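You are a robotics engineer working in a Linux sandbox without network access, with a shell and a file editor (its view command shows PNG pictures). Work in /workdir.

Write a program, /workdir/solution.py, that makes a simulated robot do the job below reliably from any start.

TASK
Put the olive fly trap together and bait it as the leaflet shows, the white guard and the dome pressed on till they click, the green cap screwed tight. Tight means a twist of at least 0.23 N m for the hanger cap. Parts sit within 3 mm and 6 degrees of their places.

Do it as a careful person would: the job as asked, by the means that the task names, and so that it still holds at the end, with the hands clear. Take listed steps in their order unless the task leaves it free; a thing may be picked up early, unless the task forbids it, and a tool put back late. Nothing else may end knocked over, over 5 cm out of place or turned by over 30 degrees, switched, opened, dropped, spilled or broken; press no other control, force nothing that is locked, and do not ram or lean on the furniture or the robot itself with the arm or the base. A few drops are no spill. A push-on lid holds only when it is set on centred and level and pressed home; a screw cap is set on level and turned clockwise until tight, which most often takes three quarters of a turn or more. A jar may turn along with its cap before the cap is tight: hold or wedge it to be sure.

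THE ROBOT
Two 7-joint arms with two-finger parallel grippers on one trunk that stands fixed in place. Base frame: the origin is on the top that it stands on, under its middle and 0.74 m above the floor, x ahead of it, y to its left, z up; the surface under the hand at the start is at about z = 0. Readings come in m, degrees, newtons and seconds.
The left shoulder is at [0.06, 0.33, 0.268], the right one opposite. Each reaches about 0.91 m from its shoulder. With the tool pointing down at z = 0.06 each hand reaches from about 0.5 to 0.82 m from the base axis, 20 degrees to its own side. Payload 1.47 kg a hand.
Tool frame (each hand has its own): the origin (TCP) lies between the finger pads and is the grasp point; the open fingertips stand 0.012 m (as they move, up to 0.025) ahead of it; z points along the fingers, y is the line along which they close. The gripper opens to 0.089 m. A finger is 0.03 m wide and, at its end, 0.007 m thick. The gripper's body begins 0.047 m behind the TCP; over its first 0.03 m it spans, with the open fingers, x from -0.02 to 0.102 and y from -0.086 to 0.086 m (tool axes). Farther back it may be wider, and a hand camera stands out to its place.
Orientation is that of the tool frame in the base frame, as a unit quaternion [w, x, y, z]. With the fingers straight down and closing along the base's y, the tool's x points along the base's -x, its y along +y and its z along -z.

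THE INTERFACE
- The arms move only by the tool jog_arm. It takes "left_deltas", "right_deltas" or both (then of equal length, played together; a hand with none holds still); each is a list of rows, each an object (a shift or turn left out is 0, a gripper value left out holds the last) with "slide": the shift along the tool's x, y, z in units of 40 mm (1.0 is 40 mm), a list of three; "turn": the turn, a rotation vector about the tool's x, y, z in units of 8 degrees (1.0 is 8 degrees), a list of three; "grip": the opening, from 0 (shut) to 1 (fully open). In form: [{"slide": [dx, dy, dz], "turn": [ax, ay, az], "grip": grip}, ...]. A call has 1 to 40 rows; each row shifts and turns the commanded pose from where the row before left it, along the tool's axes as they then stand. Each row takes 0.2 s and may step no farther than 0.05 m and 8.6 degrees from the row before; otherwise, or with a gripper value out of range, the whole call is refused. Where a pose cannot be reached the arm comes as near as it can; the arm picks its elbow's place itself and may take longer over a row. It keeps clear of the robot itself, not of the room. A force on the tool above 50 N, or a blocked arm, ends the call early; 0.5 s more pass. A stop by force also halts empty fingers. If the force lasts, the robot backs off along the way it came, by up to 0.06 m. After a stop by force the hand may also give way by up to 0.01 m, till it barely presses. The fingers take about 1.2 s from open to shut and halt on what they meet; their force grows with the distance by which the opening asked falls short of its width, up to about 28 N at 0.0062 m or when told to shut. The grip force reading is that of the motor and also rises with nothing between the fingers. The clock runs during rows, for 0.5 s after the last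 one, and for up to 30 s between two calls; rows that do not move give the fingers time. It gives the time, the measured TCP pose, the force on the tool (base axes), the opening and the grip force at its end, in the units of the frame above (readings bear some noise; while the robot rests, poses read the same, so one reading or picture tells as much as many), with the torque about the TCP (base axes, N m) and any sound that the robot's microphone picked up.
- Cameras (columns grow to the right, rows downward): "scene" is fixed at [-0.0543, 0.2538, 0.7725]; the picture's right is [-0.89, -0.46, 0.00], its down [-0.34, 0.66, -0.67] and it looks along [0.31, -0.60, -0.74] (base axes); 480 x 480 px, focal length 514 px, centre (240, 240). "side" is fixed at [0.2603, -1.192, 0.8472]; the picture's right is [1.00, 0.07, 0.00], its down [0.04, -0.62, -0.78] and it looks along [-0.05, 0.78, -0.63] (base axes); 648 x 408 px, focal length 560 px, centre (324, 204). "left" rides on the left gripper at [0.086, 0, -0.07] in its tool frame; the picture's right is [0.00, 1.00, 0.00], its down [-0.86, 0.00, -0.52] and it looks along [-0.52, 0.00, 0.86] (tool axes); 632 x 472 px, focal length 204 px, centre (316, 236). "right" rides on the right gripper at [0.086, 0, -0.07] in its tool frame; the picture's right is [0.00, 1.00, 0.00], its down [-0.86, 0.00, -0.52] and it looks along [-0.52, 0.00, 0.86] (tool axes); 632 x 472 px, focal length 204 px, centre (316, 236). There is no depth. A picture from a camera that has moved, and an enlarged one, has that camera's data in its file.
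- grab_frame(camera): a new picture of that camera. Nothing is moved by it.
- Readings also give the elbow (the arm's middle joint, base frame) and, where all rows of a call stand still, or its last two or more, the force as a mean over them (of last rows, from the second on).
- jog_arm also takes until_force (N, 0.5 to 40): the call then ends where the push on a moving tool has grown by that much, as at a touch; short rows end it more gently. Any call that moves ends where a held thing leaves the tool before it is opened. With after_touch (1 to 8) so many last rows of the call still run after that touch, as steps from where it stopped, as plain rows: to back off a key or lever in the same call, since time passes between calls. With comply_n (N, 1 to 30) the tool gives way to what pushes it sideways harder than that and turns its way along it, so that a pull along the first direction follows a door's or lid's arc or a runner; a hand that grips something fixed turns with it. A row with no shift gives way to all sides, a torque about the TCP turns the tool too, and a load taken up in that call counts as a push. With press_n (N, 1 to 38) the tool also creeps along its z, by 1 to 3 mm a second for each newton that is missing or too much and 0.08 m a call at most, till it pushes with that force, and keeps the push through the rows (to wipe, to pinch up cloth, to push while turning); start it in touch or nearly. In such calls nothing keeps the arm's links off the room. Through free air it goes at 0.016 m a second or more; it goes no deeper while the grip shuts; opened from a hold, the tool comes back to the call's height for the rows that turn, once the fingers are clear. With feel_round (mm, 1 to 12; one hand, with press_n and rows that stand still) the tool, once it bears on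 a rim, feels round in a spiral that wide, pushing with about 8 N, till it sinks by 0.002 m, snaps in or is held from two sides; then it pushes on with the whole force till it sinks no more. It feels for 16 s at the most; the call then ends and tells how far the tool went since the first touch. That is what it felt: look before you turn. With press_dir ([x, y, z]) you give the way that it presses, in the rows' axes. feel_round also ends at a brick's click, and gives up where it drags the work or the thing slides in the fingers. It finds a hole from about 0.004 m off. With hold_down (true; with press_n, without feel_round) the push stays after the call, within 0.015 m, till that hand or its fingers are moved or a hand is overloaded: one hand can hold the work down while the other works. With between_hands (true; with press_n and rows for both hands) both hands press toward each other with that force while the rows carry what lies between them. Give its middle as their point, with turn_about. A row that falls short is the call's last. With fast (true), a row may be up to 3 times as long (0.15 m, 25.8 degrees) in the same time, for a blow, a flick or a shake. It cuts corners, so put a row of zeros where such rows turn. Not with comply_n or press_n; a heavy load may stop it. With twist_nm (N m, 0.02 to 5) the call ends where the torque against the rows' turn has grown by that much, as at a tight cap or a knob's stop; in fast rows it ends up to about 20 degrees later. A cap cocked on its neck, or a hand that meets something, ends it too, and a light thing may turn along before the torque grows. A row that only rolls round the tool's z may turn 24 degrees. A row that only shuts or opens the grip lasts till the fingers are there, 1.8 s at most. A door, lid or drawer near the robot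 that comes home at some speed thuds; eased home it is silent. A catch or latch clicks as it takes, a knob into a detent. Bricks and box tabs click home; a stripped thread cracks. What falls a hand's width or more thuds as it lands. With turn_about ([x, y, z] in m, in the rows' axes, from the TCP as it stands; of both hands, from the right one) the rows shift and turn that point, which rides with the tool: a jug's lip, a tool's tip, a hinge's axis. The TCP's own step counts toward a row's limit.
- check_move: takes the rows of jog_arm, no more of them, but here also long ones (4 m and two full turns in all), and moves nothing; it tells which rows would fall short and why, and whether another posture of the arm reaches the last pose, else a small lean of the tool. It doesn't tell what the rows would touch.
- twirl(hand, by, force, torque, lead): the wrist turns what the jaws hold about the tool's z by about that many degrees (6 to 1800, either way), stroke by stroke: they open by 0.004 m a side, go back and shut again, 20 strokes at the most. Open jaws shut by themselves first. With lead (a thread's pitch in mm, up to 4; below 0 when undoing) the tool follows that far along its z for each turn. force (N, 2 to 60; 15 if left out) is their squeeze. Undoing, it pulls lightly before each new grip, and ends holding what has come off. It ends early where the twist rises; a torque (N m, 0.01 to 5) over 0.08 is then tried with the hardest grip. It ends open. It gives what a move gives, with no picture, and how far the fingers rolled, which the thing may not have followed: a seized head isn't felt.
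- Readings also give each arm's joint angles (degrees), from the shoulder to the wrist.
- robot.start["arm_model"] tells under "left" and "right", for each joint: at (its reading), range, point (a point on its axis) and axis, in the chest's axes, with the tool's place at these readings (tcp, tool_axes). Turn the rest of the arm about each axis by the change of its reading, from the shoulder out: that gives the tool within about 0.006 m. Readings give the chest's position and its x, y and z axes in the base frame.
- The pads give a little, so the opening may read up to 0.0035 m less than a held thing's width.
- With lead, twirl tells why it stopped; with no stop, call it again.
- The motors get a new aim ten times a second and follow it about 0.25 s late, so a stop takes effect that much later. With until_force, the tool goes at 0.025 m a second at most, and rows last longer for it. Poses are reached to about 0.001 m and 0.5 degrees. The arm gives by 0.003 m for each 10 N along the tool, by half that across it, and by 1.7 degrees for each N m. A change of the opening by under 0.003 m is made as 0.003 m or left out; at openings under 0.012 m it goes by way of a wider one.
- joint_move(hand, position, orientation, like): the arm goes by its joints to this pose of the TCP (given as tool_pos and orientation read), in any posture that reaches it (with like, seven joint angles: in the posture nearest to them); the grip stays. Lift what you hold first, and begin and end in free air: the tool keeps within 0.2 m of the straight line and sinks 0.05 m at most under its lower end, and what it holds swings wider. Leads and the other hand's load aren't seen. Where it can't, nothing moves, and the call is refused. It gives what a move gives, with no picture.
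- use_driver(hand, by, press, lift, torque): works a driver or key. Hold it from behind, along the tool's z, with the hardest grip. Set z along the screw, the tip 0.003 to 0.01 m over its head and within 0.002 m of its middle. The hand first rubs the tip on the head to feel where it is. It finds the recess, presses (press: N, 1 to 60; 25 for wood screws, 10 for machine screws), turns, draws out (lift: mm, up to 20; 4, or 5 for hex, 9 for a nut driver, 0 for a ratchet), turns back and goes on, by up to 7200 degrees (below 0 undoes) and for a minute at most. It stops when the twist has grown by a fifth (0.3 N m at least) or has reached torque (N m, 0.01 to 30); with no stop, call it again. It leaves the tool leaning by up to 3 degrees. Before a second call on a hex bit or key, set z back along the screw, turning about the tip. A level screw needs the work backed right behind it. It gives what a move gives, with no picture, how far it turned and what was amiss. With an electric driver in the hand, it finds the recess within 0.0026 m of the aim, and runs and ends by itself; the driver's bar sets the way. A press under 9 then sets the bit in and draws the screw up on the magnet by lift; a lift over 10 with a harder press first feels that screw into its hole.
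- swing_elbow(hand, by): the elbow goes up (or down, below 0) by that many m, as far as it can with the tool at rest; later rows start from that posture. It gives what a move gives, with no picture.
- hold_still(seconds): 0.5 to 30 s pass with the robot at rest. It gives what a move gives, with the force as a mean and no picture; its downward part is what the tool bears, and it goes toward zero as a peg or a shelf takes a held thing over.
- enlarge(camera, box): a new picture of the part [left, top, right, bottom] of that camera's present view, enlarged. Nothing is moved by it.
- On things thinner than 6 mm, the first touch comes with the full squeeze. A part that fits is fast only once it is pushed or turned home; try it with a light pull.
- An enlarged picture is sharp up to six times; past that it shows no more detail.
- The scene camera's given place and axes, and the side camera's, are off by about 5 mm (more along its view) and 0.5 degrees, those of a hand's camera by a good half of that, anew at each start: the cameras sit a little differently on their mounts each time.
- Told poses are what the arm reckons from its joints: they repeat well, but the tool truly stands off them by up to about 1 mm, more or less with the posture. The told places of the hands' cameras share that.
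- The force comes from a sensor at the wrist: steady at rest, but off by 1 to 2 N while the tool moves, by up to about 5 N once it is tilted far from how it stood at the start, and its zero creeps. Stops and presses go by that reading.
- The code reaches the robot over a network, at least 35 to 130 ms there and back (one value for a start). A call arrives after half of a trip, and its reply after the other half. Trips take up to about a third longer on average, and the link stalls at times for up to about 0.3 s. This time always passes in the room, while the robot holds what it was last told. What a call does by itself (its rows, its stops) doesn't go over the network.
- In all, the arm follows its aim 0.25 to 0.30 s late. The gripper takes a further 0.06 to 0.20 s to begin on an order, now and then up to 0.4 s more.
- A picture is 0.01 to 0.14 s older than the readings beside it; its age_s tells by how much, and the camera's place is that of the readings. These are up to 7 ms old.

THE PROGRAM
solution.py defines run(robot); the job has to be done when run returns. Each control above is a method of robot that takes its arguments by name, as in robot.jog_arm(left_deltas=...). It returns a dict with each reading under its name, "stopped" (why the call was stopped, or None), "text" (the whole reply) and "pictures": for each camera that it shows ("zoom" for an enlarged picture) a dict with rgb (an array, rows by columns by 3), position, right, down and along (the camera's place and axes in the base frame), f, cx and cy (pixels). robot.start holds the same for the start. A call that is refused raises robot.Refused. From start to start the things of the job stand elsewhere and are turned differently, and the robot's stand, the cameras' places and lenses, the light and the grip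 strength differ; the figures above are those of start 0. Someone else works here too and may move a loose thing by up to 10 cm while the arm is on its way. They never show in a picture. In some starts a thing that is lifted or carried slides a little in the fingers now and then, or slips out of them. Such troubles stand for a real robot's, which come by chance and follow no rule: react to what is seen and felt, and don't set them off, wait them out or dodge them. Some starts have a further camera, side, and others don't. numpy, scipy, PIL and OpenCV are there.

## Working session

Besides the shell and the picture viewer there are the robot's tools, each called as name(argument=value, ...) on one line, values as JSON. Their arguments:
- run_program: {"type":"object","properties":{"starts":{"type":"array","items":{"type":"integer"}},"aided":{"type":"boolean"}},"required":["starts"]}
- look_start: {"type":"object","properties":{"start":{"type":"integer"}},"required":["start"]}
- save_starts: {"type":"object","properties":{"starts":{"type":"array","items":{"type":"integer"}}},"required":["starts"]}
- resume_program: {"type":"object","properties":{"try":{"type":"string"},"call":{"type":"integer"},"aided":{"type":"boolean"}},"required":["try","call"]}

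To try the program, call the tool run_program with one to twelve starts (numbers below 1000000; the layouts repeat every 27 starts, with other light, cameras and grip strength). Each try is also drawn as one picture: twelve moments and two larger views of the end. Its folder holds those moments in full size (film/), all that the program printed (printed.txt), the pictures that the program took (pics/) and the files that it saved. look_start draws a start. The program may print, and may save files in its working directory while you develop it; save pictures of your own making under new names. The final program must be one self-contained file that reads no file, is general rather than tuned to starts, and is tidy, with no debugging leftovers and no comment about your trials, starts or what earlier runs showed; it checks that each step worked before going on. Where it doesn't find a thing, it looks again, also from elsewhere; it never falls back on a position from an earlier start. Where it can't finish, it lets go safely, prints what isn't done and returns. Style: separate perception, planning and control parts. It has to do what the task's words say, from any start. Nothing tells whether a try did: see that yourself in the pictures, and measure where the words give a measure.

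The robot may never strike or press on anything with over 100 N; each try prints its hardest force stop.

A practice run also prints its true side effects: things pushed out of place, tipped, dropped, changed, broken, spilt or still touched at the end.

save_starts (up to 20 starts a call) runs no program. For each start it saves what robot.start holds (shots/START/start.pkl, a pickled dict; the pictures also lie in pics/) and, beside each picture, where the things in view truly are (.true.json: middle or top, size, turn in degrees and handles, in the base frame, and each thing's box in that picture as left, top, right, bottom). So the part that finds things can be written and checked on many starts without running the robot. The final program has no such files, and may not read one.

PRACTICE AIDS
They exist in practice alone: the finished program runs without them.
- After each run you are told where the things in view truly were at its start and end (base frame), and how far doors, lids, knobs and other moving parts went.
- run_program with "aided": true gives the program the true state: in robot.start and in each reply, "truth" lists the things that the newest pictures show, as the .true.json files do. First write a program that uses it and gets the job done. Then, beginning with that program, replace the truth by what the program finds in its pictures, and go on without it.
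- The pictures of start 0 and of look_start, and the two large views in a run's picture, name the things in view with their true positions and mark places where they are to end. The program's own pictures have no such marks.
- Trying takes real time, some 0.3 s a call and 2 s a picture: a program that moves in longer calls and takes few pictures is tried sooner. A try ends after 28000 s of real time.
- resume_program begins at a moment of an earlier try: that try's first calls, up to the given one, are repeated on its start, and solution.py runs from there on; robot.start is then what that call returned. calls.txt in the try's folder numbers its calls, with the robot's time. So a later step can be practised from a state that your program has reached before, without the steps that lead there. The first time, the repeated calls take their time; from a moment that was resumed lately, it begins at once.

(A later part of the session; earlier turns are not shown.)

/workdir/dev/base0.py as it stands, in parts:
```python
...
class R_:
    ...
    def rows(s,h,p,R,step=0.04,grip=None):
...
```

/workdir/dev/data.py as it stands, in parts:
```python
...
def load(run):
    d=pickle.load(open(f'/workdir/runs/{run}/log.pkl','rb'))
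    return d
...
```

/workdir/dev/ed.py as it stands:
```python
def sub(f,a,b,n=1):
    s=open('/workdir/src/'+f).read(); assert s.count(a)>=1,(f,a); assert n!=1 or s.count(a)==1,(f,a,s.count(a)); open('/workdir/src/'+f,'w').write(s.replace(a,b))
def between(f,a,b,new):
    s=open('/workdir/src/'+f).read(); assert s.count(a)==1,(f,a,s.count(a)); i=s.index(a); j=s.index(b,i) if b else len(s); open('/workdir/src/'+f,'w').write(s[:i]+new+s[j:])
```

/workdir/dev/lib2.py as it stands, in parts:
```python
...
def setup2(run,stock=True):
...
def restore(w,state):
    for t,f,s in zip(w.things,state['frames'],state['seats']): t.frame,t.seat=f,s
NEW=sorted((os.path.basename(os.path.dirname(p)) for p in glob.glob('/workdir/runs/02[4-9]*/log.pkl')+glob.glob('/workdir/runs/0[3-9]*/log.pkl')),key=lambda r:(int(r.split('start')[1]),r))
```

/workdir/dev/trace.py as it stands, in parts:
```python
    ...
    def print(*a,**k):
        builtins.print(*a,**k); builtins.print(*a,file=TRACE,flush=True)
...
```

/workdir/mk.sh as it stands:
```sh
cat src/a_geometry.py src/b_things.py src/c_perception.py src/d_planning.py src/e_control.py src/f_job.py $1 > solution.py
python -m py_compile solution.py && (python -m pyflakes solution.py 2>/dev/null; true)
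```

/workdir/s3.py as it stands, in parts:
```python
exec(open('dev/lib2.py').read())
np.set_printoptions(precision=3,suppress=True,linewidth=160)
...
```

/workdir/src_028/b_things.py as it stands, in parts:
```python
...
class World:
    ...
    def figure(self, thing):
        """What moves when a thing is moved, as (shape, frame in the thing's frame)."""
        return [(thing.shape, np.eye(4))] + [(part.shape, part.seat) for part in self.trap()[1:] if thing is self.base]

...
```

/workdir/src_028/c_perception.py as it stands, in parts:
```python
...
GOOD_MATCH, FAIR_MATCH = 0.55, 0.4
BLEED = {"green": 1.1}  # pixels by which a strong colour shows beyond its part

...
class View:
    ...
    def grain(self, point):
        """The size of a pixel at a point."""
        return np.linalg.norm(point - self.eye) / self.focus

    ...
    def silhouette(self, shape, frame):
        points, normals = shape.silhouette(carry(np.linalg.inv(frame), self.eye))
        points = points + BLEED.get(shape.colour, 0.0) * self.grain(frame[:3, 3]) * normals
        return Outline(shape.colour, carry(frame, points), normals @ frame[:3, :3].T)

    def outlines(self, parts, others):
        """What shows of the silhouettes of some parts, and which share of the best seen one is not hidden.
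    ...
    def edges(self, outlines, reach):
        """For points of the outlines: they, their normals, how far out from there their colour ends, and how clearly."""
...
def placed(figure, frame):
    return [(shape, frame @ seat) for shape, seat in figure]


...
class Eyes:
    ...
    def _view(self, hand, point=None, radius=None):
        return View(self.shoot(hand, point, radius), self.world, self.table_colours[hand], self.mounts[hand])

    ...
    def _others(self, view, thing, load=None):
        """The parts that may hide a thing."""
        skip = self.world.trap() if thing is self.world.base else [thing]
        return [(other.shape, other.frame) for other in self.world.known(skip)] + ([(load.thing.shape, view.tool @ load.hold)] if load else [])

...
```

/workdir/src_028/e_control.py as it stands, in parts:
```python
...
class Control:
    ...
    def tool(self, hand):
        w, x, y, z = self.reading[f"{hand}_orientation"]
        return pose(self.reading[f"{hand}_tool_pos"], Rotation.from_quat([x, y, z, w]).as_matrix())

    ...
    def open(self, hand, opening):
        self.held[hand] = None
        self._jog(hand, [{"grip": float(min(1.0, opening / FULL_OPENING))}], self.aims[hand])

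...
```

```bash
cd /workdir && for s in 4 13 9 2; do echo == $s; awk '{for(i=1;i<=NF;i++) if($i=="q3"){v=$(i+1); w=$(i+3); if(v>50||v<-50||w<14) print}}' runs/028_start$s/trace.txt | cut -c1-150 | sed 's/  */ /g' | head -8; done; cat > r8.py <<'E'
exec(open('dev/lib2.py').read())
BLEED.clear(); rows={}
for run in [r for r in NEW if r>='025']:
    d,c,w,e,shots,arms=setup2(run,False)
    for i,l in enumerate(d['log']):
        if l['tag']!='hold': continue
        c.l=l; restore(w,l); v=e._view(l['hand']); k,hold,width=l['load']; th=w.things[k]; f=v.tool@hold
        O,_=v.outlines(placed(w.figure(th),f),e._others(v,th)); P,N,off,wt=v.edges(O,0.003); Ny=N@v.tool[:3,1]; g=v.grain(f[:3,3])
        a,b=(wt>0.8)&(Ny>0.7),(wt>0.8)&(Ny<-0.7); x=(wt>0.8)&(abs(Ny)<0.4)
        if a.sum()>2 and b.sum()>2: rows.setdefault(th.shape.name,[]).append(((np.median(off[a])+np.median(off[b]))/2*1000,g*1000,np.median(off[x])*1000 if x.any() else np.nan))
for n,r in rows.items(): r=np.array(r); print(n,len(r),'side mm',np.percentile(r[:,0],[20,50,80]).round(2),'grain',np.median(r[:,1]).round(2),'ends',np.nanpercentile(r[:,2],[20,50,80]).round(2))
E
python r8.py
```

```text
== 4
 402.4 r pick<take_something<bring p[396.6, -415.0, 97.7] y-165 l-30 w68.0 F[0.9, 0.1, 0.0] Tz-0.01 q3 -35 q6 4 q7 -70 
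 403.3 r pick<take_something<bring p[395.7, -416.2, 92.6] y-165 l-30 w68.0 F[0.9, -0.3, 0.2] Tz0.02 q3 -39 q6 2 q7 -72 
 406.9 r feel_down<pick<take_something p[395.4, -416.1, 36.8] y-165 l-30 w68.0 F[0.7, -0.2, 0.3] Tz0.00 q3 -89 q6 -17 q7 -79 
 407.9 r pick<take_something<bring p[396.1, -415.3, 37.1] y-165 l-30 w68.0 F[0.9, -0.3, -0.1] Tz0.02 q3 -89 q6 -18 q7 -78 
 409.8 r shut<pick<take_something p[396.2, -415.4, 37.2] y-165 l-30 w50.2 F[0.7, -0.3, 0.3] Tz0.02 q3 -89 q6 -18 q7 -78 
== 13
 358.1 r set_down<bring<mount p[339.5, -262.1, 54.6] y -85 l 40 w49.9 F[-0.1, 0.5, -0.5] Tz-0.02 q3 97 q6 47 q7 -48 
 360.8 r feel_down<release<set_down p[339.2, -263.4, 39.9] y -85 l 40 w49.9 F[0.1, 0.0, 0.8] Tz-0.01 q3 104 q6 44 q7 -48 stopped in row 10 (right 
 362.0 r open<let_go<release p[339.2, -263.4, 39.9] y -85 l 40 w62.4 F[0.1, 0.5, 0.1] Tz-0.03 q3 104 q6 44 q7 -48 
 363.7 r back_off<release<set_down p[335.8, -218.3, 93.9] y -85 l 40 w62.4 F[0.1, 0.6, 0.1] Tz-0.03 q3 90 q6 58 q7 -47 
 366.0 r lift_to<back_off<release p[335.3, -218.1, 209.8] y -85 l 40 w62.4 F[-0.1, 0.5, 0.5] Tz0.00 q3 61 q6 76 q7 -61 
 367.4 r lift_to<leap<rest p[335.5, -217.5, 249.7] y -85 l 40 w62.4 F[0.1, 0.6, 0.0] Tz-0.04 q3 58 q6 82 q7 -66 
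== 9
 395.3 r line_up<insert<bring p[254.3, 149.2, 205.8] y-135 l 0 w50.4 F[0.1, -0.2, -0.1] Tz0.01 q3 59 q6 64 q7 35 
 396.7 r line_up<insert<bring p[254.3, 145.9, 206.0] y-135 l 0 w50.4 F[0.3, -0.5, 0.1] Tz0.00 q3 59 q6 64 q7 35 
 398.8 r feel_down<insert<bring p[254.3, 145.5, 181.9] y-135 l 0 w50.4 F[0.4, -0.2, -0.2] Tz0.00 q3 60 q6 61 q7 37 
 400.0 r feel_down<insert<bring p[254.0, 145.3, 177.6] y-135 l 0 w50.4 F[0.3, -0.3, -0.3] Tz0.00 q3 60 q6 60 q7 37 
 402.4 r feel_down<insert<bring p[254.3, 145.9, 166.4] y-135 l 0 w50.4 F[0.3, -0.2, 0.7] Tz0.01 q3 58 q6 59 q7 38 stopped in row 8 (right han
 409.2 r roll<grip_cap<screw_tight p[253.9, 145.7, 165.7] y -2 l -0 w61.3 F[0.2, -0.2, 0.0] Tz-0.01 q3 79 q6 68 q7 -81 
 410.0 r feel_down<grip_cap<screw_tight p[254.7, 146.9, 162.9] y -2 l 0 w61.3 F[0.2, -0.3, 0.1] Tz-0.01 q3 78 q6 67 q7 -81 
 412.1 r shut<grip_cap<screw_tight p[254.2, 147.1, 163.1] y -2 l 0 w50.4 F[-0.2, -0.2, 0.0] Tz0.00 q3 78 q6 68 q7 -81 
== 2
 357.2 r set_down<bring<mount p[341.7, -278.0, 54.5] y-265 l 40 w49.9 F[2.0, 0.9, 0.5] Tz0.19 q3 -53 q6 51 q7 32 
 359.9 r feel_down<release<set_down p[341.4, -277.8, 40.0] y-265 l 40 w49.9 F[2.1, 0.2, 1.4] Tz0.21 q3 -52 q6 52 q7 27 stopped in row 10 (right ha
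 360.9 r open<let_go<release p[341.4, -277.8, 39.9] y-265 l 40 w62.1 F[2.2, 0.6, 0.6] Tz0.20 q3 -52 q6 52 q7 27 
 362.6 r back_off<release<set_down p[345.9, -323.1, 94.0] y-265 l 40 w62.3 F[2.2, 1.0, 0.9] Tz0.20 q3 -54 q6 57 q7 41 
tablet 54 side mm [-0.42 -0.3  -0.19] grain 0.16 ends [-0.22 -0.13  0.1 ]
bee guard 19 side mm [-0.37 -0.21 -0.08] grain 0.19 ends [-0.36 -0.09  0.15]
dome 18 side mm [-0.11  0.04  0.25] grain 0.58 ends [-0.21 -0.05  0.09]
lure cage 24 side mm [-0.29 -0.16 -0.09] grain 0.23 ends [-0.61 -0.38 -0.07]
scent lure 17 side mm [0.01 0.05 0.08] grain 0.23 ends [-0.58 -0.23 -0.09]
hanger cap 36 side mm [-0.67 -0.02  0.34] grain 0.33 ends [-0.57 -0.09  0.22]
base 8 side mm [-0.14 -0.07  0.07] grain 0.4 ends [-0.26 -0.15  0.16]
```

```bash
cd /workdir && python - <<'E'
exec(open('dev/ed.py').read())
sub('c_perception.py','''        points = points + BLEED.get(shape.colour, 0.0) * self.grain(frame[:3, 3]) * normals
''','''        points = points + BLEED.get(shape.colour, 0.0) * max(self.grain(frame[:3, 3]) - 0.0003, 0.0) * normals
''')
sub('c_perception.py','BLEED = {"green": 1.1}  # pixels by which a strong colour shows beyond its part','BLEED = {"green": 1.35}  # pixels by which a strong colour shows beyond a part that is far off')
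E
cat > s6.py <<'E'
import sys,glob,re,pickle,numpy as np
for f in sorted(sum([glob.glob(f'runs/{a}*/trace.txt') for a in sys.argv[1:]],[])):
    L=open(f).read().split('\n'); log=pickle.load(open(f.replace('trace.txt','log.pkl'),'rb'))['log']
    for i,l in enumerate(L):
        if 'slipped out' in l:
            g=lambda l:(float(l.split()[0]),np.array(eval(re.search(r'p(\[.*?\])',l)[1])))
            t,p=g(L[i-1]); k=max(k for k in range(i) if 'shut<' in L[k]); t0,p0=g(L[k])
            b=[x for x in log if x['time']<=t and x['frames'][0] is not None][-1]['frames'][0][:3,3]*1000
            nxt=next((re.sub(' +',' ',x)[:90] for x in L[i+1:] if ' at [' in x),'')
            print(f.split('/')[1],l.split(':')[0].ljust(11),'dt %.1f moved %3.0f up %3.0f to base %3.0f'%(t-t0,np.linalg.norm((p-p0)[:2]),p[2]-p0[2],np.linalg.norm((p-b)[:2])),L[i-1].split()[2][:8],p[:2].round(),nxt.split('True')[-1])
E
python s6.py 024 025 028
```

```text
025_start10 tablet      dt 3.4 moved 105 up  25 to base 275 set_down [335. 311.]  tablet at [288.0, 336.0, 10.0] tilt 0 h 0
025_start10 dome        dt 1.7 moved  75 up  25 to base 203 line_up< [298. -78.]  dome at [354.0, -108.0, 54.0] tilt 0 h 0
025_start10 dome        dt 1.8 moved  77 up  28 to base 189 line_up< [286. -69.]  dome at [333.0, -108.0, 54.0] tilt 0 h 0
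025_start10 hanger cap  dt 11.8 moved 455 up  34 to base 219 set_down [401. 119.]  hanger cap at [405.0, -14.0, 19.0] tilt 0 h 0
025_start11 bee guard   dt 4.4 moved 126 up  73 to base 171 set_down [ 155. -109.]  bee guard at [147.0, -137.0, 7.0] tilt 0 h 0
025_start11 hanger cap  dt 15.6 moved 156 up  40 to base 402 set_down [ 150. -546.]  hanger cap at [136.0, -513.0, 25.0] tilt 90 h -79
025_start12 tablet      dt 2.8 moved 165 up  66 to base  33 line_up< [279. 215.]  tablet at [315.0, 201.0, 14.0] tilt 0 h 0
025_start12 hanger cap  dt 2.9 moved 189 up  52 to base 151 line_up< [336.  47.]  hanger cap at [361.0, -12.0, 19.0] tilt 0 h 0
025_start12 hanger cap  dt 2.5 moved  97 up  98 to base 119 line_up< [334.  82.]  hanger cap at [314.0, -33.0, 25.0] tilt 90 h 78
025_start2 hanger cap  dt 7.6 moved 158 up  96 to base 388 set_down [ 435. -366.]  hanger cap at [451.0, -348.0, 25.0] tilt 90 h -109
025_start3 tablet      dt 12.4 moved 171 up  54 to base  37 line_up< [247.  39.]  tablet at [245.0, 40.0, 14.0] tilt 0 h 0
025_start3 tablet      dt 4.0 moved 128 up  39 to base 112 set_down [306. 154.]  tablet at [285.0, 145.0, 10.0] tilt 0 h 0
025_start3 hanger cap  dt 6.4 moved 139 up  35 to base 171 set_down [ 372. -101.]  hanger cap at [299.0, -113.0, 19.0] tilt 0 h 0
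025_start4 hanger cap  dt 4.5 moved 118 up  38 to base 538 set_down [ 358. -604.]  hanger cap at [424.0, -505.0, 25.0] tilt 90 h -101
028_start2 dome        dt 2.4 moved 109 up  68 to base 102 line_up< [ 243. -146.]  dome at [280.0, -211.0, 54.0] tilt 0 h 0
028_start4 tablet      dt 2.7 moved 124 up  66 to base  67 line_up< [202. -20.]  tablet at [204.0, 14.0, 10.0] tilt 0 h 0
028_start4 dome        dt 1.9 moved  55 up  42 to base 166 line_up< [ 297. -229.]  dome at [311.0, -255.0, 54.0] tilt 0 h 0
028_start4 dome        dt 2.0 moved  84 up  45 to base 155 line_up< [ 252. -232.]  dome at [254.0, -263.0, 54.0] tilt 0 h 0
028_start4 hanger cap  dt 3.2 moved  56 up  36 to base 382 set_down [ 382. -428.]  hanger cap at [402.0, -413.0, 25.0] tilt 90 h -165
028_start6 tablet      dt 3.7 moved 109 up  15 to base 162 set_down [341. 278.]  tablet at [327.0, 302.0, 10.0] tilt 0 h 0
028_start6 lure cage   dt 12.1 moved 271 up  36 to base 176 set_down [316.  33.]  lure cage at [326.0, 52.0, 16.0] tilt 82 h 87
028_start6 hanger cap  dt 3.7 moved 225 up  69 to base 139 line_up< [275.  52.]  hanger cap at [283.0, 28.0, 20.0] tilt 0 h 0
```

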